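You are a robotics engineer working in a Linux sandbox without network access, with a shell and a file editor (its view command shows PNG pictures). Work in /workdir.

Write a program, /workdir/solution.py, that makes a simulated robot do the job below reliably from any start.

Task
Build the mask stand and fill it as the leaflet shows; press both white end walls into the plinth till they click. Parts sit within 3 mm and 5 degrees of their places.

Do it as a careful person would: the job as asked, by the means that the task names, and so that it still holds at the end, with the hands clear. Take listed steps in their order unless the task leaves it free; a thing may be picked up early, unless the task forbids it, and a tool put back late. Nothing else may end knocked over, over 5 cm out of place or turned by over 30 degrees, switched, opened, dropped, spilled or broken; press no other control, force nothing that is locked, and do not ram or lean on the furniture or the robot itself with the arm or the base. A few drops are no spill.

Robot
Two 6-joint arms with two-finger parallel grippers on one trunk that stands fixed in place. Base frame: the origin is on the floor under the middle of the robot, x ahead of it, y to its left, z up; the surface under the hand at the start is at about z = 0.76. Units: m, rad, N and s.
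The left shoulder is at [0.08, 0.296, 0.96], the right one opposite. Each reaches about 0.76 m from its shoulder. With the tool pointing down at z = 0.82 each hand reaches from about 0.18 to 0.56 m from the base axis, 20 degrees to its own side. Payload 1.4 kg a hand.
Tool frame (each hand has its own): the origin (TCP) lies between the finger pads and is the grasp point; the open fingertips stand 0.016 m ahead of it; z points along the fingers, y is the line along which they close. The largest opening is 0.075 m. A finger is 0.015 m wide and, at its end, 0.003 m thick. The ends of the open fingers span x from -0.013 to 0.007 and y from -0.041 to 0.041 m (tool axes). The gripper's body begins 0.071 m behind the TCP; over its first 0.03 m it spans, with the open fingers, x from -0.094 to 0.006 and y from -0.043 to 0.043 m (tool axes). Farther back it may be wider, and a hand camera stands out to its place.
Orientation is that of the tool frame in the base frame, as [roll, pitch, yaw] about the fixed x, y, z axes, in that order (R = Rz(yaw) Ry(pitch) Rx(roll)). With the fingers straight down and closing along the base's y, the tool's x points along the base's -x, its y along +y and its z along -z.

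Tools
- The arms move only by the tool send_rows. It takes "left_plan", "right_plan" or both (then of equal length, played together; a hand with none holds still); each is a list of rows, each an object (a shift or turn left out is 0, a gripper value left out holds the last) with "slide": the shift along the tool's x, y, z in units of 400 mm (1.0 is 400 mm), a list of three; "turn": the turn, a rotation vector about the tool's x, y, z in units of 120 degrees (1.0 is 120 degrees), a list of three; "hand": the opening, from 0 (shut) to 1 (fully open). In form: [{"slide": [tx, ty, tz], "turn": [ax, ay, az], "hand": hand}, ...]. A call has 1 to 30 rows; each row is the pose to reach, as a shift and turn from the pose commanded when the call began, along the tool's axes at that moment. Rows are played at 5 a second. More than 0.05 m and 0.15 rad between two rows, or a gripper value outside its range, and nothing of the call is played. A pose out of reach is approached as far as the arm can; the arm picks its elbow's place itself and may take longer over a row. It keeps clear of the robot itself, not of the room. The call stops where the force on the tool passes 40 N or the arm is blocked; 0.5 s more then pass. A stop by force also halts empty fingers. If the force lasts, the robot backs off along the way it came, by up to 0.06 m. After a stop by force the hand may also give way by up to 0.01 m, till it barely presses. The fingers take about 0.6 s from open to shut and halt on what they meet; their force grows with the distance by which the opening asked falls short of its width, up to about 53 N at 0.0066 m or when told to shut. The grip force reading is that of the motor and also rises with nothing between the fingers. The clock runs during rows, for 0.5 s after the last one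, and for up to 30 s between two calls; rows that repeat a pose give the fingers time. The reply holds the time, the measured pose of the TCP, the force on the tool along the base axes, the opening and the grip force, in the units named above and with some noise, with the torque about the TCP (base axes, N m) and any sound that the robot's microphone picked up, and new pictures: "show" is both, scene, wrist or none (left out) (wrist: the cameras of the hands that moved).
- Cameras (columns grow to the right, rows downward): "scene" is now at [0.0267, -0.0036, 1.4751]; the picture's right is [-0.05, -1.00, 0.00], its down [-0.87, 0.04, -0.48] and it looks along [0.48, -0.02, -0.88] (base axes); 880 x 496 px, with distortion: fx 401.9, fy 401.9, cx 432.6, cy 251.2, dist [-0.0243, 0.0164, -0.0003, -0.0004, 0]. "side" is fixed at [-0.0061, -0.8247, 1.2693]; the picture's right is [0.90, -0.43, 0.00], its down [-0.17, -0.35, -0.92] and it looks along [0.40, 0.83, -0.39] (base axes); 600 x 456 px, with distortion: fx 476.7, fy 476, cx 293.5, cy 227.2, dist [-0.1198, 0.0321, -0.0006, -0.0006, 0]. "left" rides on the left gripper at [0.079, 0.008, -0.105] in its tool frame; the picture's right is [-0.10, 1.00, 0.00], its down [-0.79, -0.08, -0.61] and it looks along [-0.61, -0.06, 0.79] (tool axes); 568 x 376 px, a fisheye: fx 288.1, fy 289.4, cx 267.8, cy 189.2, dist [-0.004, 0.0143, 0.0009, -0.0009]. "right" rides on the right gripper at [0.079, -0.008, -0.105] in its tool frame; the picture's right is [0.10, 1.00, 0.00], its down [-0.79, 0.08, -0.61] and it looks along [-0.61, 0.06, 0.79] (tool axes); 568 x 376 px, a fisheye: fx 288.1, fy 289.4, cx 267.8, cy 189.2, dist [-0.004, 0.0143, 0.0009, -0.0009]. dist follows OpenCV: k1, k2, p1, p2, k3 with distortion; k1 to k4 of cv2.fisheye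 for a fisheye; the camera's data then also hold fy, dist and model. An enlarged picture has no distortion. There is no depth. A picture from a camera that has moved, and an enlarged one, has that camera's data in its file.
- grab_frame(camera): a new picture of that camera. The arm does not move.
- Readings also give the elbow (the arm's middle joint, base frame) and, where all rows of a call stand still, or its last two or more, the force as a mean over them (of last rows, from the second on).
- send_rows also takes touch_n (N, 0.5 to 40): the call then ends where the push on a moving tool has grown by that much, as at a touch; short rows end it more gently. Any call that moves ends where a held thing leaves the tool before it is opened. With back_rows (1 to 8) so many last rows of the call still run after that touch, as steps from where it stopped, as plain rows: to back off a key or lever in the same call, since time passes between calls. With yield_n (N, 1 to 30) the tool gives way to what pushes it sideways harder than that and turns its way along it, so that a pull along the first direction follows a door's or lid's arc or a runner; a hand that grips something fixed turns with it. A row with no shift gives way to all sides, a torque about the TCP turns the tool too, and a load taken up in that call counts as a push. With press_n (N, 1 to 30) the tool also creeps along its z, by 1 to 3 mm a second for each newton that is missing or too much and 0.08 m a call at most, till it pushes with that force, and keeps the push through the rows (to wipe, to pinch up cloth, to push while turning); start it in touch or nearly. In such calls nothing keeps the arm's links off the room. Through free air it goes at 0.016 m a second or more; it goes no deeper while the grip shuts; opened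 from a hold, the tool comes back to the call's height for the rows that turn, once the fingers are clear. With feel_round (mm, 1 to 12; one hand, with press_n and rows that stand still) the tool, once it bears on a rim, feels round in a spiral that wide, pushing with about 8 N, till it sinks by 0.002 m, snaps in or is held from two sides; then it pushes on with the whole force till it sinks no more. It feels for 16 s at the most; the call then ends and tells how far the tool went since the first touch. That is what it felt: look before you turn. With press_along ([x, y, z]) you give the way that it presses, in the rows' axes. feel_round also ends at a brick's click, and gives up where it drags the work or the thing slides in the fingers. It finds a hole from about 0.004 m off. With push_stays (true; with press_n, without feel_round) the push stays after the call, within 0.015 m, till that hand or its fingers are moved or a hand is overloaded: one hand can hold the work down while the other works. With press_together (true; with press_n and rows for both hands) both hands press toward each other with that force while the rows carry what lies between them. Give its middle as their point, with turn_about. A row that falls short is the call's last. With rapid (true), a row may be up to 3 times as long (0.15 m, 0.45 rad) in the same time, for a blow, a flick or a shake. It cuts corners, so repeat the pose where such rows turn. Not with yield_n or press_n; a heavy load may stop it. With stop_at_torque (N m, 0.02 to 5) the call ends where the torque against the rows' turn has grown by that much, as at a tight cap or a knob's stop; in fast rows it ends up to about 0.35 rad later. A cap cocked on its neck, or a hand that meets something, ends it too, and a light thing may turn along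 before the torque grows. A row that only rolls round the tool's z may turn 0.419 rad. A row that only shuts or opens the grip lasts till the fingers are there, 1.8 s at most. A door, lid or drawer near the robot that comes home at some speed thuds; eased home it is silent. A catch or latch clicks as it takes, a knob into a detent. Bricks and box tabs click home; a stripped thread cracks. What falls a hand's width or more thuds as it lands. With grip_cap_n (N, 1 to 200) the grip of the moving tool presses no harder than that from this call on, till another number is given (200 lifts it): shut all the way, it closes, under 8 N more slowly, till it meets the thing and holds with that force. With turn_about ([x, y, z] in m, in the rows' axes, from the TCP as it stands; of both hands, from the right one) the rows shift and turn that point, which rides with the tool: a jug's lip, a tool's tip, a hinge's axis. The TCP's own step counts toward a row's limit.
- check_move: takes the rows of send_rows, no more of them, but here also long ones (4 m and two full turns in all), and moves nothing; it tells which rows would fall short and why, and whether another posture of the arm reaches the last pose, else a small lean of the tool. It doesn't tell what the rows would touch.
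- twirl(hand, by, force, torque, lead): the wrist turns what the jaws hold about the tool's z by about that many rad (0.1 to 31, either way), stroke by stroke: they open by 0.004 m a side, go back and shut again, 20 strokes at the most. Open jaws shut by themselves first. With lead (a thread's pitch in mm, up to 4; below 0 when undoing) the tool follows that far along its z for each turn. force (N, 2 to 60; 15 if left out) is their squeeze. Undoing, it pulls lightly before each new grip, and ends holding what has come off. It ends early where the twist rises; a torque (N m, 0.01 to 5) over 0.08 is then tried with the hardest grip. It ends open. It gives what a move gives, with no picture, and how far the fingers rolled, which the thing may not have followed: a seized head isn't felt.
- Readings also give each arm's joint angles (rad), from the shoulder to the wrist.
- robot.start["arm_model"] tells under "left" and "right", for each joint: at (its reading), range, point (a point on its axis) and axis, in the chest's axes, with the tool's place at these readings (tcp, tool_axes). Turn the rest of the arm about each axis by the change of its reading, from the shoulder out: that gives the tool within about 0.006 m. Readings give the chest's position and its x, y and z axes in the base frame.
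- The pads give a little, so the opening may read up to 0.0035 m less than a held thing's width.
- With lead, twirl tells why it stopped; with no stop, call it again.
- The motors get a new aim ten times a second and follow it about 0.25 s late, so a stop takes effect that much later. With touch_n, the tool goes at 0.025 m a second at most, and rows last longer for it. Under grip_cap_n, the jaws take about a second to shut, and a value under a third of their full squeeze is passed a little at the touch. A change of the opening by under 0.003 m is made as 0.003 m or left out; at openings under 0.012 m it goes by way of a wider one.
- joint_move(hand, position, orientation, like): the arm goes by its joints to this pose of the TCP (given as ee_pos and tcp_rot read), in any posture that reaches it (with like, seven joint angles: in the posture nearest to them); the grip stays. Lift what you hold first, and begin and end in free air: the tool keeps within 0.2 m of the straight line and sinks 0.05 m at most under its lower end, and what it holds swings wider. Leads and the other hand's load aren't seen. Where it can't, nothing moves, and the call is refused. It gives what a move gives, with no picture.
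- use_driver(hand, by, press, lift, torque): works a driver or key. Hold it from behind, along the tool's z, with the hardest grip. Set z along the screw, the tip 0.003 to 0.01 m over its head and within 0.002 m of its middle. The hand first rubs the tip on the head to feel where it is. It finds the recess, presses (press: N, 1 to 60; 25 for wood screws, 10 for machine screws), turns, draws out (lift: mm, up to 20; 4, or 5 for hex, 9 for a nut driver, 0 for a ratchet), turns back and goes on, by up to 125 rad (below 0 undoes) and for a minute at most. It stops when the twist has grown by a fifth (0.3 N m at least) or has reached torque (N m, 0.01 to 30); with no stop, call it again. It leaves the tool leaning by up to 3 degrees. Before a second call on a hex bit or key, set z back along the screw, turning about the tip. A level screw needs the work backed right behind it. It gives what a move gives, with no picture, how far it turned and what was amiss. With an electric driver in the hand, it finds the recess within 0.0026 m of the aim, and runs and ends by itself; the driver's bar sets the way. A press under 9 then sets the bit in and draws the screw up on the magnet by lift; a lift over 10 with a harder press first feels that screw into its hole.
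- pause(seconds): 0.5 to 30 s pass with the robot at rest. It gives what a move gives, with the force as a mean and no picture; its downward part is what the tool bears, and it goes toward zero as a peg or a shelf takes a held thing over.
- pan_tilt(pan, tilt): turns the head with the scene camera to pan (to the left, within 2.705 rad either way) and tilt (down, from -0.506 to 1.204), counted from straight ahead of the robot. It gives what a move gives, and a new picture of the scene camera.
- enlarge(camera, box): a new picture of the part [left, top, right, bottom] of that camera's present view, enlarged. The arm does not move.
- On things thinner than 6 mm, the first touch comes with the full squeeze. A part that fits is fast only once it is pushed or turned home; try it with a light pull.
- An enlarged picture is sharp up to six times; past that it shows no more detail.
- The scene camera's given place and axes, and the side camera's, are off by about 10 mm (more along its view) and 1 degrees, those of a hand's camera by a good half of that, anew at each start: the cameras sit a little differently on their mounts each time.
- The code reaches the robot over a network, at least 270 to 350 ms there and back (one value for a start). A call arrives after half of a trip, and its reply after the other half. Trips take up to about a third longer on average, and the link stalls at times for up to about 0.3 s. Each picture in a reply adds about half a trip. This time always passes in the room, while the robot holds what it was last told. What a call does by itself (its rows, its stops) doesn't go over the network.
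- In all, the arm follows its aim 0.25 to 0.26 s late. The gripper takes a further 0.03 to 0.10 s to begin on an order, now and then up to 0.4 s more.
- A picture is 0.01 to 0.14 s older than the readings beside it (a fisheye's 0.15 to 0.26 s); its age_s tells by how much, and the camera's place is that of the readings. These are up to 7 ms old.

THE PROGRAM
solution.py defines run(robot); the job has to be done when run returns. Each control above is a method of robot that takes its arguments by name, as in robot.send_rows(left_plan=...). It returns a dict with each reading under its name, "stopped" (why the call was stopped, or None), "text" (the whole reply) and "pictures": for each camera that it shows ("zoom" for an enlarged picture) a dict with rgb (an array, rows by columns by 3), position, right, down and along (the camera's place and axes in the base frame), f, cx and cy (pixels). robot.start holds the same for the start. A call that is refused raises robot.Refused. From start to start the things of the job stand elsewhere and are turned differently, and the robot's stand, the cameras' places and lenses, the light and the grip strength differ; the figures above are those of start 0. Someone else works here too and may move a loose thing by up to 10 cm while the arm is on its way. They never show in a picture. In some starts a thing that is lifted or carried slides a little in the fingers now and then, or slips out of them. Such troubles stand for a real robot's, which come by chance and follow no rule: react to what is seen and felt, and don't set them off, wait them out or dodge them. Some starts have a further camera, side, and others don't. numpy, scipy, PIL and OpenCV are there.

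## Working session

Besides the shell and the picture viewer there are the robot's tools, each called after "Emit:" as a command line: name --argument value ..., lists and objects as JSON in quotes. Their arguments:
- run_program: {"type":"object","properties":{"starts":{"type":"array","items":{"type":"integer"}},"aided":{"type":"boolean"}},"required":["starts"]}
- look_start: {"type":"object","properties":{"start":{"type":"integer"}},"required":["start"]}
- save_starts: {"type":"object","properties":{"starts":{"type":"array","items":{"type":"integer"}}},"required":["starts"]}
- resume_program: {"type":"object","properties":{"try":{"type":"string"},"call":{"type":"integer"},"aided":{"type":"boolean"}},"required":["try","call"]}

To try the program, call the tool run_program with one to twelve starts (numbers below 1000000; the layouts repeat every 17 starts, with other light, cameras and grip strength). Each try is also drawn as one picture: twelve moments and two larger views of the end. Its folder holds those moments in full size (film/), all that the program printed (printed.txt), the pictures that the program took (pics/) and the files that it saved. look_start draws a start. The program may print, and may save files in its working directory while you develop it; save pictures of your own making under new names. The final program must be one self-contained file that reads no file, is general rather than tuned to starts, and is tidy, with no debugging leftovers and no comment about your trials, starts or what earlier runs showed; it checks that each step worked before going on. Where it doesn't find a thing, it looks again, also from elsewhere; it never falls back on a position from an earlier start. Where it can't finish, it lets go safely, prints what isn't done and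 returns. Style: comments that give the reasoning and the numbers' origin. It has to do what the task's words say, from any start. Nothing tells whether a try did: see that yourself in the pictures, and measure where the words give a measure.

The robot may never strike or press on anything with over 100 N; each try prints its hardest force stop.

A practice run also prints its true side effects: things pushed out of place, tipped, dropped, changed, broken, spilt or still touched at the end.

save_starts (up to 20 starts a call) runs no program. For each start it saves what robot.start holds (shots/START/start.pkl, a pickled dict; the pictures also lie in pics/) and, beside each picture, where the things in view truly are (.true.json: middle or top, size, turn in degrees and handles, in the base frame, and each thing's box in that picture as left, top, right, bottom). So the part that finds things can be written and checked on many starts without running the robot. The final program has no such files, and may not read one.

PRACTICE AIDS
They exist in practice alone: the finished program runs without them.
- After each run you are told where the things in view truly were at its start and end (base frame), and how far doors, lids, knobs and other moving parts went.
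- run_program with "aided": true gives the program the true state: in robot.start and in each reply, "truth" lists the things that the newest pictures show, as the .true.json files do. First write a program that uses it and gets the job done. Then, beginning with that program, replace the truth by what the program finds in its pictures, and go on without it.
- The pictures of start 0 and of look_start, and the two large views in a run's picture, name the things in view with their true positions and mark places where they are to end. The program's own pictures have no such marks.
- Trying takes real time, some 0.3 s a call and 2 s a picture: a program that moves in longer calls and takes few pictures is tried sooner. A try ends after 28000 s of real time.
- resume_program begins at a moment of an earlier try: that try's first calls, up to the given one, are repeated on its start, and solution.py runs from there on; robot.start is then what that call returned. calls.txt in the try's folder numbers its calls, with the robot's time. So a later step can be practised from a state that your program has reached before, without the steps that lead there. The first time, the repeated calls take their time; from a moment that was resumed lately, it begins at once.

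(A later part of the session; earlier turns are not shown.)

View /workdir/v/a.png

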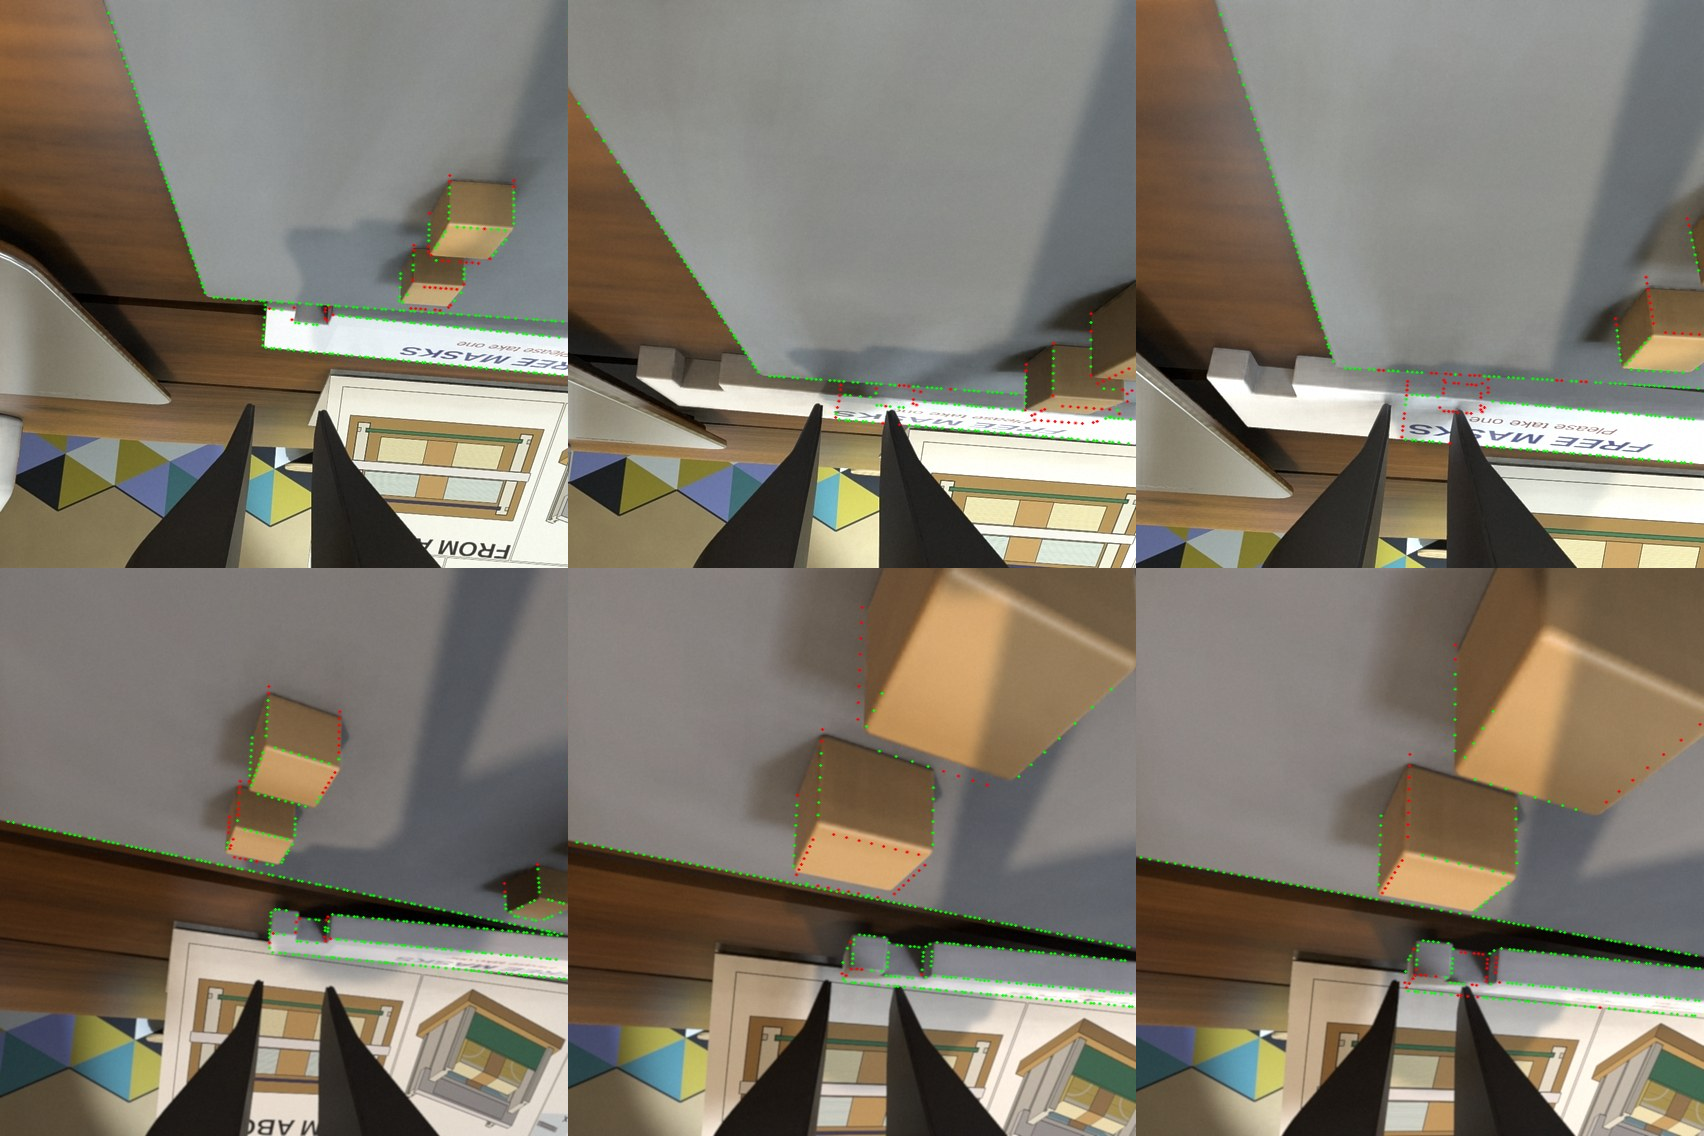

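```bash
cd /workdir; sed -n 95,270p src/40_vision.py; cat src/85_survey.py
```

```text
                                          apply(back, eye))
        return hidden


def read_pixels(image, pixels):
    grid = np.asarray(pixels, np.float32)
    flat = grid.reshape(-1, 2)
    spare = -len(flat) % 256  # remap takes maps under 32768 rows only
    flat = np.pad(flat, ((0, spare), (0, 0))).reshape(-1, 256, 2)
    got = cv2.remap(image, flat, None, cv2.INTER_LINEAR,
                    borderMode=cv2.BORDER_REPLICATE)
    got = got.reshape(flat.shape[0] * 256, -1)[:grid.size // 2]
    return got.reshape(grid.shape[:-1] + image.shape[2:])


class Marks:
    """The points of one body's edges that one view should show."""

    PITCH = 6  # pixels between the points used

    def __init__(self, view, body, solids):
        self.view, self.body = view, body
        shape, T = body.shape, body.T
        eye = apply(inverse(T), view.camera.T[:3, 3])
        local, out, facing, rim = shape.outline(eye)
        points = apply(T, local)
        pixels, depth = view.project(points)
        run = view.project(apply(T, local + shape.along * shape.SPACING))[0]
        run -= pixels
        keep = (facing & (depth > 0.03) & view.holds(pixels)
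                & (shape.rank < np.linalg.norm(run, axis=1) / self.PITCH))
        lifted = apply(T, shape.points[keep] + out[keep] * 0.2 * MM)
        keep[keep] = ~view.hidden(lifted, solids)
        self.index, self.rim = np.flatnonzero(keep), rim[keep]
        self.points, self.pixels = points[keep], pixels[keep]
        self.normals = unit(run[keep])[:, ::-1] * [1, -1]
        # Pixels that each point moves across its edge for a metre's shift.
        off = (self.pixels - view.centre) / view.f
        slope = np.c_[self.normals, -np.sum(self.normals * off, 1)]
        self.gain = slope @ view.camera.T[:3, :3].T * view.f / depth[keep, None]

    def __len__(self):
        return len(self.points)

    def jacobian(self, free):
        J = np.zeros((len(self), 6 * len(free)))
        for body, sign in ((self.body.mover(free), 1), (self.view.camera, -1)):
            if body in free:
                k = 6 * free.index(body)
                arm = self.points - body.T[:3, 3]
                J[:, k:k + 6] += sign * np.c_[self.gain, np.cross(arm, self.gain)]
        return J

    def edges(self, reach, most=8):
        """Offsets and strengths (0 to 1) of the picture's edges that run
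        past each point, within so many pixels."""
        steps = np.arange(-reach - 1, reach + 2)
        n = self.normals[:, None]
        across = np.zeros((len(self), len(steps), 3), np.float32)
        along = across.copy()
        for side in (-2, 0, 2):
            where = (self.pixels[:, None] + n * steps[:, None]
                     + side * n[..., ::-1] * [1, -1])
            gx, gy = (read_pixels(s, where) for s in self.view.slopes)
            across += (gx * n[..., :1] + gy * n[..., 1:]) / 3
            along += (gx * n[..., 1:] - gy * n[..., :1]) / 3
        size = np.linalg.norm(across, axis=2)
        before, here, after = size[:, :-2], size[:, 1:-1], size[:, 2:]
        clear = (here - 2 * np.linalg.norm(along, axis=2)[:, 1:-1]
                 - 1.2 * self.view.grain)
        clear = np.maximum(clear, 0) * (here >= before) * (here > after)
        strength = clear / (clear + 2.0)
        curve = np.minimum(before - 2 * here + after, -1e-6)
        offset = steps[1:-1] + np.clip((before - after) / (2 * curve), -1, 1)
        best = np.argsort(-strength, 1)[:, :most]
        pad = ((0, 0), (0, most - best.shape[1]))
        return (np.pad(np.take_along_axis(offset, best, 1), pad),
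                np.pad(np.take_along_axis(strength, best, 1), pad))


class Prior:
    """A body is expected at a pose, in the room or relative to an anchor,
    give or take so many millimetres and degrees. These are counted along and
    about its own axes, or those of a frame that rides with it."""

    def __init__(self, body, T, mm, deg, anchor=None, about=at()):
        self.body, self.T, self.anchor, self.about = body, T, anchor, about
        self.spread = np.r_[np.ones(3) * mm * MM, np.ones(3) * deg * DEG]

    def rows(self, free):
        wanted = (self.T if self.anchor is None else self.anchor.T @ self.T) @ self.about
        scale = np.kron(np.eye(2), wanted[:3, :3].T) / self.spread[:, None]
        J = np.zeros((6, 6 * len(free)))
        for body, sign in ((self.body, 1), (self.anchor, -1)):
            if body in free:
                k = 6 * free.index(body)
                lever = np.eye(6)
                lever[:3, 3:] = np.cross(wanted[:3, 3] - body.T[:3, 3], np.eye(3))
                J[:, k:k + 6] += sign * scale @ lever
        return J, scale @ gap(wanted, self.body.T @ self.about)


EDGE_NOISE = 1.0  # pixels; neighbouring points err alike, so it is generous
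STRAY = 0.25      # an edge this weak and right on the spot counts for half


def match(offsets, strengths, moved, blur):
    """For each point, where its edge lies and how sure that is."""
    near = strengths * np.exp(-0.5 * ((offsets - moved[..., None]) / blur) ** 2)
    total = near.sum(-1) + 1e-9
    return (near * offsets).sum(-1) / total, total / (total + STRAY)


def fit_once(marks, free, priors, reach, tries, rng):
    """One linearised fit. Edges are matched softly, first widely and then
    narrowly, from several guesses at once; the best match is taken."""
    J = np.vstack([m.jacobian(free) for m in marks])
    P, miss = (np.concatenate(a) for a in zip(*(p.rows(free) for p in priors)))
    held, pull = P.T @ P, -P.T @ miss
    loose = np.linalg.inv(held)
    if reach is None:
        wander = np.sqrt(np.sum(J @ loose * J, 1))
        reach = int(np.clip(2.5 * np.percentile(wander, 80), 4, 60))
    offsets, strengths = (np.vstack(a) for a in
                          zip(*(m.edges(reach) for m in marks)))
    steps = rng.multivariate_normal(loose @ pull, loose, tries,
                                    method="cholesky")
    steps[0] = 0
    first = reach / (3 if tries == 1 else 5)
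    for blur in np.geomspace(max(first, 1.2), 0.8, 10):
        aim, sure = match(offsets, strengths, steps @ J.T, blur)
        weight = sure / max(EDGE_NOISE, blur) ** 2
        H = (J.T * weight[:, None]) @ J + held
        steps = np.linalg.solve(H, ((weight * aim) @ J + pull)[..., None])[..., 0]
    sure = match(offsets, strengths, steps @ J.T, 1.0)[1]
    cost = np.sum((steps @ P.T + miss) ** 2, 1)
    best = np.argmax(sure.sum(1) - 1.5 * cost)
    set_poses(free, [nudged(body.T, step)
                     for body, step in zip(free, steps[best].reshape(-1, 6))])
    return np.split(sure[best], np.cumsum([len(m) for m in marks])[:-1]), H[best]


class Fit:
    """Moves the free bodies till the edges of the seen ones match the views.
    All of the solids can hide edges."""

    def __init__(self, views, seen, solids, free, priors, tries=24):
        rng = np.random.default_rng(0)
        self.views, self.marks, self.sure, self.free, self.H = views, [], [], free, None
        rounds = [(None, tries), (6, 1), (3, 1)] if tries else [(4, 1), (3, 1)]
        for reach, count in rounds:
            placed = [(b.shape, b.T) for b in solids]
            marks = [Marks(v, b, placed) for v in views for b in seen
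                     if b.mover(free) or v.camera in free and b.landmark]
            self.marks = [m for m in marks if len(m)]
            if not self.marks:
                self.sure = []
                return
            self.sure, self.H = fit_once(self.marks, free, priors, reach,
                                         count, rng)

    def support(self, body=None, view=None):
        """How many points should show, and which share found their edge."""
        sure = [s for m, s in zip(self.marks, self.sure)
                if body in (None, m.body) and view in (None, m.view)]
        found = np.concatenate(sure + [[]]) > 0.4
        return len(found), found.sum() / max(len(found), 1)

    def shows(self, body, least=0.5):
        count, share = self.support(body)
        return count >= 25 and share >= least

    def agreement(self):
        """The mean of the views' shares. One with few points is undecided."""
        each = [self.support(view=view) for view in self.views]
        return np.mean([(n * share + 20) / (n + 40) for n, share in each])


# ---------------------------------------------------------------- surveying

def identify(bench, thing, view):
    """Search one view for a thing. Its pose is set, or left None."""
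    thing.T = None
    board, is_part = bench.board, thing in bench.parts
    rolls = [0, 90 * DEG] if is_part else [LEAFLET_LEAN * (thing is bench.leaflet)]
    near = ((bench.plinth, 0.06) if thing is board
            else None if board.T is None else (board, 0.2 if is_part else 0.3))
    search = Search(view, thing, bench.things, board)
    bodies = [view.camera, bench.plinth, thing]
    before = best = [body.T for body in bodies]
    highest = 0
    for guess in sum((search.candidates(roll, is_part, near, bench.rng) for roll in rolls), []):
        set_poses(bodies, before[:2] + [guess])
        if thing is board:
            fit = bench.aim_head(view, 1)
        else:
            riders = [t for t in bench.things if thing in (t, t.carrier)]
            fit = Fit([view], riders, bench.things, [thing], [bench.prior(thing)])
        (count, share), (odds, hue) = fit.support(), search.judge(thing.T)
        if any(alike(thing.T, T) for T in thing.refuted):
            odds /= 2
        print("cand", thing.name, count, "%.2f %.0f %.2f" % (share, odds, hue), thing.T[:3, 3] / MM, "%.2f" % thing.T[2, 2])
        # Walls and panels come upright in holders on the board. Beside it, the
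        # leaflet's white rim or the wood's grain can pass for one of them, and
        # one that is half hidden can pass for one that leans.
        astray = thing in bench.walls + bench.panels and not (
            bench.over(board, thing) and thing.T[2, 2] > 0.98)
        merit = odds * share * hue * (0.5 if astray else 1)
        # Real finds reach at least a third more than these limits.
        if (count > 45 and share > (0.6 if is_part else 0.45) and hue > 0.3
                and odds > 28 and merit > highest):
            highest, best = merit, [body.T for body in bodies]
    set_poses(bodies, best)
    return highest > 0


def look_at(bench, arm, target):
    """Hold the open hand well above all parts, its camera on a point."""
    bearing = heading(target - arm.chain.shoulder)
    hands = np.array([at(*target) @ spin(Z, bearing + yaw * DEG) @ spin(Y, -tilt * DEG)
                      @ DOWN @ at(0.045, 0, -0.23)
                      for yaw in (0, -25, 25) for tilt in (20, 30, 10, 40, 0)])
    bench.park(bench.other(arm))
    costs = awkwardness(arm, hands, arm.WIDEST, bench.obstacles(arm), 15 * MM)
    if costs.min() == np.inf:
        raise Trouble(f"the {arm.side} hand can't look there")
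    bench.travel(arm, hands[np.argmin(costs + 0.02 * np.arange(len(hands)))], arm.WIDEST)


def find_board(bench):
    """Find the plinth, the board under it and the leaflet behind them; turn
    the head if they are not in view."""
    for aim in (None, (0, 1.0), (0.4, 0.9), (-0.4, 0.9), (0, 0.7)):
        if aim:
            reply = bench.robot.call("pan_tilt", pan=aim[0], tilt=aim[1])
            bench.lens = reply["pictures"]["scene"]
            bench.head.T = camera_pose(bench.lens)
        view = bench.head_view()
        if identify(bench, bench.plinth, view) and identify(bench, bench.board, view):
            identify(bench, bench.leaflet, view)
            return
    raise Trouble("the plinth and its board are not to be seen")


def get_ready(bench):
    """Find everything, and learn how cameras and arms sit in the room."""
    bench.park_both()
    find_board(bench)
    view = bench.board_view()
    bench.aim_head(view, 0.3)
    for part in bench.search_order:
        identify(bench, part, view)
    bench.aim_head(view, 0.2)
    for arm, side in zip(bench.arms, (1, -1)):
        for y in (0.06, 0.14, 0):
            with suppress(Trouble):
                look_at(bench, arm, apply(bench.plinth.T, [0, side * y, 0]))
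                if bench.calibrate_mount(arm, bench.hand_view(arm)):
                    break
        bench.look(arm, [bench.plinth])


def drop_stale(bench, view):
    """Follow the loose things that have shifted, and forget those that are
    gone. What is mostly hidden tells nothing."""
    for thing in [bench.plinth] + bench.parts:
        if thing.T is None or thing.carrier or bench.holder(thing):
            continue
        seen = [t for t in bench.things if thing in (t, t.carrier)]
        for prior in (Prior(thing, thing.T, 0.01, 0.01), bench.prior(thing, 2)):
            fit = Fit([view], seen, bench.things, [thing], [prior])
            count, share = fit.support()
            if share > 0.6 or count < 30 or fit.shows(thing, 0.6):
                break
        else:
            print("stale", thing.name, count, share)
            thing.T = None


def survey(bench):
    """Bring all poses up to date. What the scene camera can't find is looked
    for with the hands' cameras, along both sides of the board."""
    bench.park_both()
    view = bench.board_view()
    drop_stale(bench, view)

    def search(view):
        for thing in [bench.plinth] + bench.search_order:
            if thing.local is None:
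                identify(bench, thing, view)
        return all(thing.local is not None for thing in [bench.plinth] + bench.parts)

    if search(view):
        return
    for x, y in ((0, -0.3), (0.17, -0.1), (0.17, 0.1), (0.05, 0.28), (-0.1, 0.05), (-0.15, -0.2)):
        arm = bench.left if y > 0 else bench.right
        if arm.load:
            continue
        with suppress(Trouble):
            look_at(bench, arm, apply(bench.board.T, [x, y, 0]))
            bench.look(arm)
            if search(bench.hand_view(arm, bench.WIDE_BOX)):
                return
```

```bash
cd /workdir; sed -n 150,273p src/70_bench.py; sed -n 150,245p src/55_search.py
```

```text
        box = ([0, 0, *self.lens["rgb"].shape[1::-1]] if points is None
               else framing(self.lens, self.head.T, points, margin))
        reply = self.robot.call("enlarge", camera="scene", box=box)
        view = View(reply["pictures"]["zoom"], self.head)
        view.blockers = Boxes.join([a.boxes(a.hand, a.opening) for a in self.arms])
        return view

    def far_views(self, arm, points):
        """Views of some points by the scene camera and by the other hand's, if
        that is parked and can tell where it is. It sees the face of a wall
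        over its slot, of which the other two see only the edge."""
        views, other = [self.head_view(points)], self.other(arm)
        if self.parked(other):
            view = self.hand_view(other, framing(self.robot.start["pictures"][other.side],
                                                 other.hand @ other.mount, points, 15))
            views += [view] if self.locate_hand(other, view) else []
        return views

    def board_view(self):
        """The board with a rim round it, a wide one on the far side."""
        return self.head_view(apply(self.board.T, [
            (x, y, z) for x, z in ((-0.19, 0), (0.3, 0.1)) for y in (-0.38, 0.38)]))

    def with_plinth(self, part):
        return np.vstack([part.corners, self.plinth.corners])

    def aim_head(self, view, doubt):
        """Fit the scene camera, which may be off by 10 mm and a degree, and
        with it all known things; these stay on the level they rest on."""
        free = [t for t in self.things if not t.carrier]
        for doubt, tries in ((doubt, 200), (0.2, 30)):
            priors = [self.prior(thing, 7 * doubt) for thing in free]
            fit = Fit([view], self.things, self.things, free + [self.head],
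                      priors + [Prior(self.head, self.head.T, 10 * doubt, doubt)], tries)
        return fit

    def calibrate_mount(self, arm, view):
        """Find where the camera sits on the hand, from the open fingers. It
        may be 15 mm off its given place, and 25 mm along its view. The best
        find so far is kept; a true one matches over 80 % of the outline."""
        view.camera, view.blockers = Body("camera"), None
        camera, fingers = view.camera, Body("fingers", FINGERS, np.eye(4))
        for offset in product((-9, 0, 9), (-9, 0, 9), range(-21, 22, 7)):
            camera.T = arm.given_mount @ at(*np.array(offset) * MM)
            Fit([view], [fingers], [], [camera], [Prior(camera, camera.T, 3, 0.6)], 30)
            share = Fit([view], [fingers], [], [camera],
                        [Prior(camera, arm.given_mount, (6, 6, 10), 0.6)], 0).support()[1]
            if share > arm.mount_match:
                arm.mount_match, arm.mount = share, camera.T
        return arm.mount_match > 0.8

    def locate_hand(self, arm, view):
        """Fit the hand's camera to the things whose poses are known."""
        known = [thing for thing in self.things if not self.holder(thing)]
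        guess, best = arm.camera.T, (-1, 0, None)
        mm, deg = arm.calibration.doubt(arm.q)
        for attempt, widen in enumerate((1.3, 3, 2, 2)):
            arm.camera.T = guess if attempt < 2 else best[2]
            Fit([view], known, self.things, [arm.camera],
                [Prior(arm.camera, arm.camera.T, widen * mm, widen * deg)],
                200 if attempt or deg > 1 else 40)
            fit = Fit([view], known, self.things, [arm.camera],
                      [Prior(arm.camera, arm.camera.T, 2, 0.5)], 16)
            count, share = fit.support()
            if share > best[0] + 0.03 * attempt:
                best = share, count, arm.camera.T
            # True fits find three quarters of their edges or more.
            if best[0] > 0.72 or count < 80:
                break
        share, count, arm.camera.T = best
        return share > 0.4 and count > 80

    def prior(self, thing, loose=1):
        """Where a thing should be now, given where it was last seen."""
        T, slide = thing.T, 2 * loose
        if thing.carrier is self.plinth:
            return Prior(thing, thing.local, 1, 0.7, anchor=self.plinth)
        if thing in (self.plinth, self.board):
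            return Prior(thing, upright(T, BOARD_Z), (slide, slide, 0.1), (0.03, 0.03, 1))
        if thing is self.leaflet:
            return Prior(thing, upright(T, TABLE_Z) @ spin(Y, LEAFLET_LEAN), (slide, slide, 0.1),
                         (0.03, 0.1, 1), about=spin(Y, -LEAFLET_LEAN))
        for floor in (BOARD_Z, TABLE_Z, BOARD_Z + PLINTH_TOP * MM):
            if T[2, 2] > 0.997 and abs(T[2, 3] - floor) < 4 * MM:
                return Prior(thing, upright(T, floor), (slide, slide, 0.3), (0.2, 0.8, 1))
        corners = thing.corners
        lowest = corners[corners[:, 2] < corners[:, 2].min() + 3 * MM]
        low = lowest.mean(0)
        for floor in (BOARD_Z, TABLE_Z):
            if abs(low[2] - floor) < 4 * MM:
                # A thing that is propped up may be so at any angle.
                return Prior(thing, at(z=floor - low[2]) @ T, (slide, slide, 0.5),
                             1.5 if len(lowest) > 2 else 5, about=inverse(T) @ at(*low))
        return Prior(thing, T, slide, 1.5)

    def camera_priors(self, views):
        """The hands' cameras are less sure of their places than the head's."""
        return [Prior(view.camera, view.camera.T, *(
            (0.5, 0.05) if view.camera is self.head else (2, 0.5))) for view in views]

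    def load_prior(self, arm, loose, slide):
        """The pads fix a held part's plane; within that plane it can slide."""
        across = abs(arm.grip[:3, 1]) > 0.7
        return Prior(arm.load, inverse(arm.camera.T) @ arm.load.T,
                     np.where(across, 0.7 * loose, slide),
                     np.where(across, slide, 0.5 * loose), arm.camera, at(*arm.grip[:3, 3]))

    def follow_load(self, arm, views, loose):
        """Look for the held part where it was in the fingers, and then ever
        further off between them. A farther find has to match clearly better."""
        held = arm.camera.T @ inverse(arm.grip @ arm.mount)
        closing = arm.hand[:3, 1]
        down = unit(closing * closing[2] - Z)
        best = -1, held
        for fall, slide in ((0, 1), (0, 4), (8, 5), (16, 5), (24, 5), (32, 5), (-12, 6)):
            arm.load.T = shifted(held, fall * MM * down)
            match = Fit(views, [arm.load], self.things, [arm.load],
                        [self.load_prior(arm, loose, slide)], 20 * slide).agreement()
            if match > best[0] + 0.05:
                best = match, arm.load.T
            if best[0] > 0.83:
                break
        arm.load.T = best[1]


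    def score(self, R, middles, blur):
        """The log odds of each pose, where 10 mm of edge or 200 square
        millimetres of face count as one look; and the share of its faces that
        has the right colour."""
        shape, edge, turned = self.shape, self.edge, R.transpose(0, 2, 1)
        toward = unit(((self.eye - middles)[:, None] @ R)[:, 0])
        points = self.edge_points(R, middles)
        pixels, row, col, seen = self.read(points)
        run = self.view.project(points + MM * shape.along[edge] @ turned)[0] - pixels
        way = np.arctan2(run[..., 0], -run[..., 1]) * self.BINS / np.pi
        odds = self.edge_odds[blur][np.int32(way.round()) % self.BINS, row, col]
        a, b = toward @ shape.face_a[edge].T, toward @ shape.face_b[edge].T
        seen &= np.maximum(a, b) > 0.05
        # An edge between two visible faces of one colour often fails to show.
        odds = np.where(np.minimum(a, b) > 0.05, np.maximum(odds, -0.3), odds)
        length = np.sqrt(1.001 - (toward @ shape.along[edge].T) ** 2) * self.stride
        total = np.sum(odds * seen * length, 1) / (10 * MM)
        total[points[..., 0].min(1) < TABLE_EDGE] = -np.inf
        if self.board is not None:
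            # What has its middle beside the board hardly stays clear of the table.
            beside = (abs(apply(inverse(self.board), middles)) > BOARD.high)[:, :2].any(1)
            total -= 15 * (beside & (points[..., 2].min(1) > TABLE_Z + 3 * MM))
        # Wood grain can pass for a part that lies or leans, and few of them do.
        total -= 15 * (R[:, 2, 2] < 0.98)
        _, row, col, seen = self.read(self.spots @ turned + middles[:, None])
        # A face that is turned from the ceiling's light is darker.
        dark = self.tints[self.kinds, 2] - self.colours[row, col, 2]
        fit = self.hues[self.kinds, row, col] * (dark > -0.45) * (
            dark < 1.05 - 0.7 * R[:, 2] @ self.normals.T)
        area = np.maximum(toward @ self.normals.T, 0) * self.patch * seen
        odds = fit * ~self.taken[row, col] - 0.7 * (1 - fit)
        return (total + np.sum(odds * area, 1) / (200 * MM ** 2),
                np.sum(fit * area, 1) / (area.sum(1) + 1e-9))

    def scores(self, guesses, blur):
        return np.concatenate([self.score(*self.poses(some), blur)[0] for some
                               in np.array_split(guesses, len(guesses) // 1000 + 1)])

    def first_guesses(self, roll, near, rng, count=100000):
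        """Put middles where the picture has the thing's colour; if `near`
        is given, no farther than so much from that thing's outline. Half of
        the guesses for a lying thing have it propped up, by up to 35 degrees."""
        size = self.shape.size
        width = int(np.median(size) / self.pixel / 2) + 1
        chance = cv2.blur(self.hues[0] * ~self.taken, (width, width)).ravel().clip(1e-4)
        picks = rng.choice(len(chance), count, p=chance / chance.sum())
        rays = self.rays(np.stack(np.divmod(picks, self.view.size[0])[::-1], 1))
        roll -= (roll > 1) * rng.uniform(-35, 35, count).clip(0) * DEG
        drop = BOARD_Z + (size[2] * np.cos(roll) + size[0] * np.sin(roll)) / 2 - self.eye[2]
        middles = self.eye + rays * (drop / np.minimum(rays[:, 2], -0.01))[:, None]
        keep = (middles[:, 0] > TABLE_EDGE) & (np.linalg.norm(middles[:, :2], axis=1) < 1)
        if near:
            thing, far = near
            beyond = abs(apply(inverse(thing.T), middles)) - thing.shape.high
            keep &= beyond[:, :2].max(1) < far
        yaw = rng.uniform(-np.pi, np.pi, count)
        return np.c_[middles[:, :2], yaw, 0 * yaw, roll][keep][:14000]

    def candidates(self, roll, tumbles, near, rng):
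        """The few best poses for a thing that rests at this roll or, if it
        tumbles, somewhat askew."""
        guesses = self.first_guesses(roll, near, rng)
        if not len(guesses):
            return []
        scores = self.scores(guesses, self.blurs[0])
        for blur, keep in zip(self.blurs, np.geomspace(200, 20, 10).astype(int)):
            kept = guesses[np.argsort(-scores)[:keep]]
            spread = blur * np.array([1.3, 1.3, 2 / self.shape.size[1],
                                      8 * tumbles, 25 * tumbles])
            varied = kept[:, None] + rng.normal(0, spread, (len(kept), 20, 5))
            # Some are set level again, and one has its top and foot swapped.
            varied[:, 1:13, 3], varied[:, 1:8, 4] = 0, roll
            varied[:, 0] = kept
            if roll > 1:
                varied[:, -1] = kept * [1, 1, 1, -1, -1] + [0, 0, np.pi, 0, np.pi]
            tried = self.scores(varied.reshape(-1, 5), blur).reshape(len(kept), -1)
            tried -= 4 * (varied[..., 3:] != (0, roll)).any(2)  # few things rest askew
            guesses, scores = varied[np.arange(len(kept)), tried.argmax(1)], tried.max(1)
        best = []
        for R, middle in zip(*self.poses(guesses[np.argsort(-scores)])):
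            T = pose(R, middle) @ at(*-self.shape.middle)
            T = T @ HALF_TURN if T[0, 0] < 0 and T[2, 2] > 0.95 else T
            if not any(alike(T, other) for other in best):
                best.append(T)
        return best[:4]

    def judge(self, T):
        T = T[None] @ at(*self.shape.middle)
        return [value[0] for value in self.score(T[:, :3, :3], T[:, :3, 3], self.blurs[-1])]


def alike(A, B):
    """Whether two poses are nearly the same, one maybe turned end for end."""
    return any((np.array(apart(A, C)) < (20 * MM, 15 * DEG)).all()
               for C in (B, B @ HALF_TURN))
```

```bash
cd /workdir; wc -l src/*.py; cat src/90_steps.py
```

```text
   113 src/10_geometry.py
    85 src/20_kinematics.py
   145 src/30_shapes.py
    51 src/35_parts.py
   270 src/40_vision.py
    81 src/50_clearance.py
   245 src/55_search.py
   243 src/60_arm.py
   126 src/65_route.py
   303 src/70_bench.py
   252 src/80_grips.py
   127 src/85_survey.py
   348 src/87_fingertips.py
   393 src/90_steps.py
    80 src/99_run.py
  2862 total


# -------------------------------------------------------- taking and fitting

GENTLE_GRIP = 20  # N: neither crushes a bundle nor bends a panel edge to edge
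TOLERANCE = 3 * MM  # as the task gives it


def reach_for(bench, arm, part, closing, opening):
    """Bring the open fingers round a part, correcting by the hand's camera."""
    bench.travel(arm, way_out(arm, part.T @ closing, opening, bench.obstacles(arm), 0.065),
                 opening)
    bench.confirm(arm, part)
    # A part that lies flat is felt for with the fingertips on the floor.
    flat = abs(part.T[2, 0]) > 0.7 and not bench.holder(part)
    above = at(z=(part.shape.size[0] + 0.004) * flat)
    arm.glide(above @ part.T @ closing, 0.008)
    bench.look(arm, [part])
    for allowed in (0.6, 0.8, 1.2) if flat else (1.5,):
        if apart(arm.hand, above @ part.T @ closing)[0] > allowed * MM:
            arm.glide(above @ part.T @ closing)
    aim = at(z=-0.002) @ part.T @ closing
    for _ in range(3 * flat):
        arm.follow(arm.joints(line(arm.hand, aim, 0.002, 0.01)), tremor=1.5, free=False)
        short = gap(part.T @ closing, arm.hand)[2]
        print("floor", gap(part.T @ closing, arm.hand)[:3] / MM)
        if short < MM:
            break
        aim = at(z=-min(short, 0.005)) @ aim


def shut_on(bench, arm, part, hold):
    """Shut the fingers on a part and make sure that they hold it. The pads
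    bring it into their plane; within that, it stays as it was met."""
    off = gap(at(), inverse(part.T @ hold) @ arm.hand) * [1, 0, 1, 0, 1, 0]
    arm.grip = hold @ nudged(at(), off)
    gentle = part in bench.bundles or part in bench.panels and arm.width > 0.01
    for _ in range(2):
        with suppress(Trouble):  # a part that rocks may halt them
            arm.set_opening(0, grip_cap_n=GENTLE_GRIP if gentle else 200)
            break
    arm.note(bench.robot.call("pause", seconds=0.8))
    if not arm.holds():
        raise Trouble(f"the fingers missed the {part.name}")
    arm.load, part.T = part, arm.hand @ inverse(arm.grip)


def draw_into_line(arm, part, hold, lean):
    """Tip a bundle into line with a leaning hand, 4 degrees at a time, and
    narrow the fingers as it comes. Shut at once, they would squirt it out."""
    angles = np.linspace(0, lean, abs(lean) // 4 + 1)
    for angle, T in [(angle, tipped(part, angle)) for angle in angles]:
        with suppress(Trouble):  # the robot may take its rocking for a loss
            arm.creep(arm.joints([T @ leaning(hold, lean - angle)]))
            arm.set_opening(span(part, lean - angle) + 6 * MM)
        part.T = T


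def span(part, lean):
    """The opening that a leaning hand needs for a part, at a grip of middling depth."""
    return part.shape.size[0] + 0.045 * abs(lean * DEG)


def close_on(bench, arm, part, grips, hold):
    arm.width, arm.play_room = grips.width, grips.play
    shut_on(bench, arm, part, hold)


def look_at_load(bench, arm):
    if not any(bench.look(arm, [], arm.load.corners, loose).shows(arm.load, 0.6)
               for loose in (2, 8)):
        raise Trouble(f"the {arm.load.name} can't be seen in the hand")


def take(bench, part, arm, grips, hold, lean):
    closing = leaning(hold, lean)
    bench.park(bench.other(arm))
    opening = roomiest_opening(at(z=0.012 * (part.T[2, 2] < 0.7)) @ part.T @ closing,
                               span(part, lean) if lean else grips.width,
                               bench.obstacles(arm, [part]), grips.play)
    reach_for(bench, arm, part, closing, opening)
    part.origin = part.T
    if lean:
        draw_into_line(arm, part, hold, lean)
    close_on(bench, arm, part, grips, hold)
    if not bench.on_plinth(part):
        # 30 mm clears the 16 mm blocks that parts stand between.
        arm.glide(shifted(arm.hand, 0.03 * Z), 0.005, tremor=1.5)
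    look_at_load(bench, arm)
    if apart(arm.grip, hold)[0] > 0.009 and not lean:
        set_down(bench, arm)
        raise Trouble(f"the {part.name} slid in the fingers")


def open_up(bench, arm):
    part, arm.load = arm.load, None
    arm.set_opening(roomiest_opening(arm.hand, arm.width, bench.obstacles(arm, [part]),
                                     arm.play_room))


def let_go(bench, arm):
    if arm.load:
        open_up(bench, arm)
    away = way_out(arm, arm.hand, arm.opening, bench.obstacles(arm), 0.06)
    arm.creep(arm.joints(line(arm.hand, away, 0.006, 0.02)))


def set_down(bench, arm):
    """Lower the held part onto the spot that it was taken from, and let go."""
    arm.glide(at(z=-0.002) @ arm.load.origin @ arm.grip, 0.004, tremor=1.5, free=False)
    let_go(bench, arm)


def hand_over(bench, plan, giver, hold, meeting):
    part, taker = giver.load, bench.other(giver)
    lift_clear(bench, giver)
    print("handover", giver.side, meeting[:3, 3], meeting[:3, 2], hold[:3, 3] / MM)
    bench.park(taker)
    bench.travel(giver, meeting @ giver.grip)
    look_at_load(bench, giver)
    reach_for(bench, taker, part, hold, plan.fine.width + 2 * plan.fine.play)
    close_on(bench, taker, part, plan.fine, hold)
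    let_go(bench, giver)
    bench.park(giver)
    look_at_load(bench, taker)


def foot_of(part, goal):
    """Where the two ends of a part's foot are, less where they should be."""
    ends = np.outer([-1, 1], Y) * part.shape.high[1]
    return apply(inverse(goal) @ part.T, ends) - ends


def look_at_stand(bench, arm, loose=1):
    """See the held part and the stand together. Tells whether both showed."""
    for loose in (loose, 4):
        fit = bench.look(arm, [bench.plinth], bench.with_plinth(arm.load), loose)
        if fit.shows(arm.load) and fit.shows(bench.plinth):
            return True
    return False


def bring(bench, arm, way, touching=False):
    """Move the held part through poses that are given in the plinth's frame.
    The catch of a wall springs at a nudge of 1 N, so walls are touched softly."""
    hands = [arm.hand]
    for T in way:
        hands += line(hands[-1], bench.plinth.T @ T @ arm.grip, 0.002, 0.01)
    # On these short ways the elbow may be a little straighter than elsewhere.
    if arm.spare(hands).min() < -0.12:
        raise Trouble(f"the {arm.side} arm can't reach that far")
    if touching and arm.load not in bench.walls:
        arm.creep(arm.joints(hands[1:]))
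    else:
        arm.follow(arm.joints(hands[1:]), tremor=1.5, free=not touching)


def line_up(bench, arm, T):
    """Hover with the part's foot as near to a pose as friction allows: each
    settling lands within about a millimetre, so try a few."""
    for allowed in (0.4, 0.5, 0.6, 0.8, 1.0):
        bring(bench, arm, [T])
        miss = foot_of(arm.load, bench.plinth.T @ T)
        if abs(miss * [1, 0.6, 0]).max() < allowed * MM:
            break


def steer(bench, arm, way):
    """Take a wall's foot through some poses in its slot. Where it is held up,
    the soft arm yields sideways too and wedges it askew. So each miss is made
    up for as if it were sag, which adds up to 2 N a time. Along the slot a
    miss is meant: it keeps the wall against the slot's end."""
    sag = arm.sag.copy()
    try:
        for T in way:
            for _ in range(4):
                bring(bench, arm, [T])
                miss = foot_of(arm.load, bench.plinth.T @ T)
                print("steer", miss.ravel() / MM)
                if (abs(miss) < np.array([1, 5.5, 2]) * MM).all():
                    break
    finally:
        arm.sag = sag


def lift_clear(bench, arm):
    """If the held part is in the stand, draw it straight up and out."""
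    part = arm.load
    now = inverse(bench.plinth.T) @ part.T
    rise = part.place[2, 3] + part.entry + 0.015 - now[2, 3]
    if bench.on_plinth(part) and rise > 0:
        bring(bench, arm, [at(z=rise) @ now], touching=True)


def enter(bench, arm):
    """Carry the held part to the stand and get its foot into the opening.

    A slot has only 0.5 mm of play. So a wall goes in with its nearer corner
    first and 4 mm short of the slot's end. That corner is swept across the
    slot till it drops in, slides up to the end, and the wall is set upright.
    """
    part = arm.load
    end = -np.sign(part.place[0, 1]) * (part in bench.walls)
    corner = at(y=end * part.shape.high[1])

    def lowered(depth, across=0, short=4, tilt=WALL_TILT):
        return (part.place @ at(across * MM, -end * short * MM, part.mouth - depth * MM)
                @ corner @ spin(X, -end * tilt) @ inverse(corner))

    def foot():
        return foot_of(part, bench.plinth.T @ lowered(0, 0, 0, 0))

    def look(loose=1):
        if not look_at_stand(bench, arm, loose):
            raise Trouble(f"the {part.name} and the plinth can't both be seen")

    lift_clear(bench, arm)
    bench.travel(arm, bench.plinth.T @ at(z=part.entry + 0.02) @ part.place @ arm.grip)
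    look(loose=3)
    # The straighter the elbow, the more the hand's height scatters.
    hover = np.interp(arm.q[2], (0.6, 1.5), (7, 3))
    dip = [lowered(-hover), lowered(hover + 3)]
    if end:
        # A corner that bears on the plinth skids the way that the arm yields;
        # friction holds back 40 % of that or more.
        yields = arm.bend(Z, (part.T @ corner)[:3, 3])[1]
        skid = np.clip(0.6 * yields @ part.T[:3, 0] / yields[2], -0.35, 0.35)
        side = np.copysign(1.5, skid)
        dip = [lowered(-hover, -side), lowered(2, -side - 2 * skid),
               lowered(9, 2 * side - 9 * skid)]
        print("skid", round(skid, 2), round(hover))
    bring(bench, arm, [at(z=part.entry - part.mouth + 0.002) @ dip[0]])
    # Should the pictures mislead, later attempts aim a little to each side.
    for aside in ((0, 0), (0, 0), (0, 0), (1, 0), (-1, 0), (0, 1), (0, -1), (2, 0), (-2, 0)):
        way = np.array(dip) @ at(*np.array(aside) * MM)
        look()
        line_up(bench, arm, way[0])
        bring(bench, arm, way[1:], touching=True)
        print("dip", foot().ravel() / MM)
        if foot()[:, 2].min() < -0.002:
            if end:
                steer(bench, arm, [lowered(6, short=-3.5), lowered(8, short=-3.5, tilt=0)])
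            else:
                bring(bench, arm, [lowered(10)], touching=True)
            look()
            print("in", foot().ravel() / MM)
            # A panel that is further off than half its groove's width has missed it.
            if foot()[:, 2].max() < -0.003 and (part not in bench.panels
                                                or abs(foot()[:, 0]).max() < 2.6 * MM):
                return
        bring(bench, arm, [at(z=0.003) @ dip[0]], touching=True)
        if not end and bench.robot.latched < 2:
            raise Trouble(f"the {part.name} has sprung a wall's catch")
    raise Trouble(f"the {part.name} does not go in")


def descend(bench, arm):
    """Lower the held part in stages, so that a jam or a slide in the fingers
    is noticed before the soft arm pushes hard. The hand trails its aim on the
    way down, so each stage aims lower by what the last one fell short."""
    part, lag = arm.load, 0.0
    # Walls are pressed the last bit of the way; bundles are first centred.
    end = at(z=part.drop + 3 * MM * (part in bench.walls + bench.bundles)) @ part.place

    def height():
        return foot_of(part, bench.plinth.T @ end)[:, 2].mean()

    for _ in range(12):
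        if height() < 2 * MM + lag / 3:
            return
        aim = max(height() - 0.028, 0) - lag
        bring(bench, arm, [at(z=aim) @ end], touching=True)
        lag = max(height() - aim, 0)
        look_at_stand(bench, arm)
        print("stage", round(aim / MM), round(lag / MM, 1), foot_of(part, bench.plinth.T @ part.place).ravel() / MM)
        if lag > 0.014:
            break
    if height() > 7 * MM:
        raise Trouble(f"the {part.name} jams")


def misfit(bench, part, views):
    """Fit a part that rests in the stand. Tells how far its middle is off its
    place and how it is turned, in the plinth's axes; None if it doesn't show."""
    cameras = [view.camera for view in views if view.camera is not bench.head]
    priors = [Prior(camera, camera.T, 1, 0.3) for camera in cameras]
    # A bundle stands flat on the plinth; the rest sit in close fits.
    freedom = np.array([(1, 1, 0.1), (0.1, 0.1, 0.5)] if part in bench.bundles
                       else [(0.4, 0.4, 1), (0.5, 0.2, 0.2)])
    for spread in (3 * freedom, 8 * freedom, [8, 4]):
        part.T = bench.plinth.T @ part.place
        fit = Fit(views, bench.things, bench.things, cameras + [bench.plinth, part],
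                  priors + [bench.prior(bench.plinth, 0.5),
                            Prior(part, part.place, *spread, bench.plinth)], 100)
        print("seat", part.name, "%d %.2f" % fit.support(part), gap(part.place, inverse(bench.plinth.T) @ part.T) / np.repeat([MM, DEG], 3))
        if fit.shows(part, 0.6):
            middle = at(*part.shape.middle)
            return gap(part.place @ middle, inverse(bench.plinth.T) @ part.T @ middle)
    return None


def within(miss, far, turned):
    return np.linalg.norm(miss[:3]) < far and np.linalg.norm(miss[3:]) < turned


def centre(bench, arm):
    """A bundle has play all round, so only the hand can put it right. It may
    rock as it is let go, so it is measured with the fingers open. If it is
    off, it is lifted by 2 mm, where nothing drags on it, and moved."""
    part, aim = arm.load, arm.load.place
    for allowed in (1.0, 1.0, 1.3, 1.3, 1.6, np.inf):
        line_up(bench, arm, at(z=0.002) @ aim)
        bring(bench, arm, [at(z=-0.002) @ aim], touching=True)
        open_up(bench, arm)
        reckoned = part.T
        miss = misfit(bench, part, bench.far_views(arm, bench.with_plinth(part)))
        if miss is None or within(miss, allowed * MM, 2 * allowed * DEG):
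            return
        # Part of each miss is chance, so only 70 % of it is made up for.
        aim, part.T = nudged(aim, -0.7 * miss * [1, 1, 0, 0, 0, 1]), reckoned
        shut_on(bench, arm, part, arm.grip)


def check_seat(bench, arm, part, allowed):
    """Measure from all sides how a part sits that has just been let go. If
    it is off by more than allowed, it counts as loose again."""
    near = bench.hand_view(arm)
    bench.locate_hand(arm, near)
    bench.park(arm)
    miss = misfit(bench, part, [near] + bench.far_views(arm, bench.with_plinth(part)))
    if miss is None or not within(miss, allowed, 3.5 * DEG):
        part.ride_on(None)
        raise Trouble(f"the {part.name} does not sit in its place")
    if part not in bench.bundles:
        part.local = part.place  # close fits are truer than the pictures


def get_hold(bench, part, failures):
    """Have the part in a hand that can place it. A grip in which it has
    failed twice is changed, if the other hand can take over."""
    plan = Plan(bench, part, failures)
    arm = bench.holder(part)
    if arm and failures >= 2 and (meeting := plan.meeting(arm)):
        hand_over(bench, plan, arm, *meeting)
    if not arm:
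        if bench.on_plinth(part):
            plan.places = [(place, drop) for place, drop in plan.places if not part.either_way
                           or (bench.plinth.T @ place)[:3, 0] @ part.T[:3, 0] > 0]
        take(bench, part, *plan.first_grip())
    for _ in range(3):
        arm = bench.holder(part)
        # The true grip is a little off the planned one, so be more lenient now.
        costs = plan.placing(arm, arm.grip[None], least_gap=-MM, margin=0.03)
        if costs.min() < np.inf and arm.width == plan.fine.width:
            part.place, part.drop = plan.places[costs.argmin()]
            print("drop", part.drop)
            return arm
        if not (meeting := plan.meeting(arm)):
            break
        hand_over(bench, plan, arm, *meeting)
    raise Trouble(f"no hand gets a good grip on the {part.name}")


def deal_walls(bench):
    """The two walls are alike, so the one farther left goes to the left slot."""
    left, right = bench.walls
    if (all(wall.T is not None and not bench.holder(wall) and not bench.on_plinth(wall)
            for wall in bench.walls) and left.T[1, 3] < right.T[1, 3]):
        left.T, right.T = right.T, left.T


def install(bench, part, failures):
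    survey(bench)
    deal_walls(bench)
    if part.T is None or bench.plinth.T is None:
        raise Trouble(f"the {part.name} or the plinth is not to be seen")
    if part in bench.bundles and not bench.holder(part):
        stand_up(bench, part)
    arm = get_hold(bench, part, failures)
    if (abs(foot_of(part, bench.plinth.T @ part.place)) > (0.008, 0.02, part.mouth - 0.003)).any():
        enter(bench, arm)
    descend(bench, arm)
    # The pictures measure to about a millimetre, so first leave that in hand.
    allowed = TOLERANCE - MM * (failures < 2)
    if part in bench.walls:
        # It is left standing on its catch, up to 3 mm high, to be pressed later.
        allowed += 3 * MM
    elif part in bench.bundles:
        centre(bench, arm)
    part.ride_on(bench.plinth)
    part.local = part.place
    let_go(bench, arm)
    check_seat(bench, arm, part, allowed)
```

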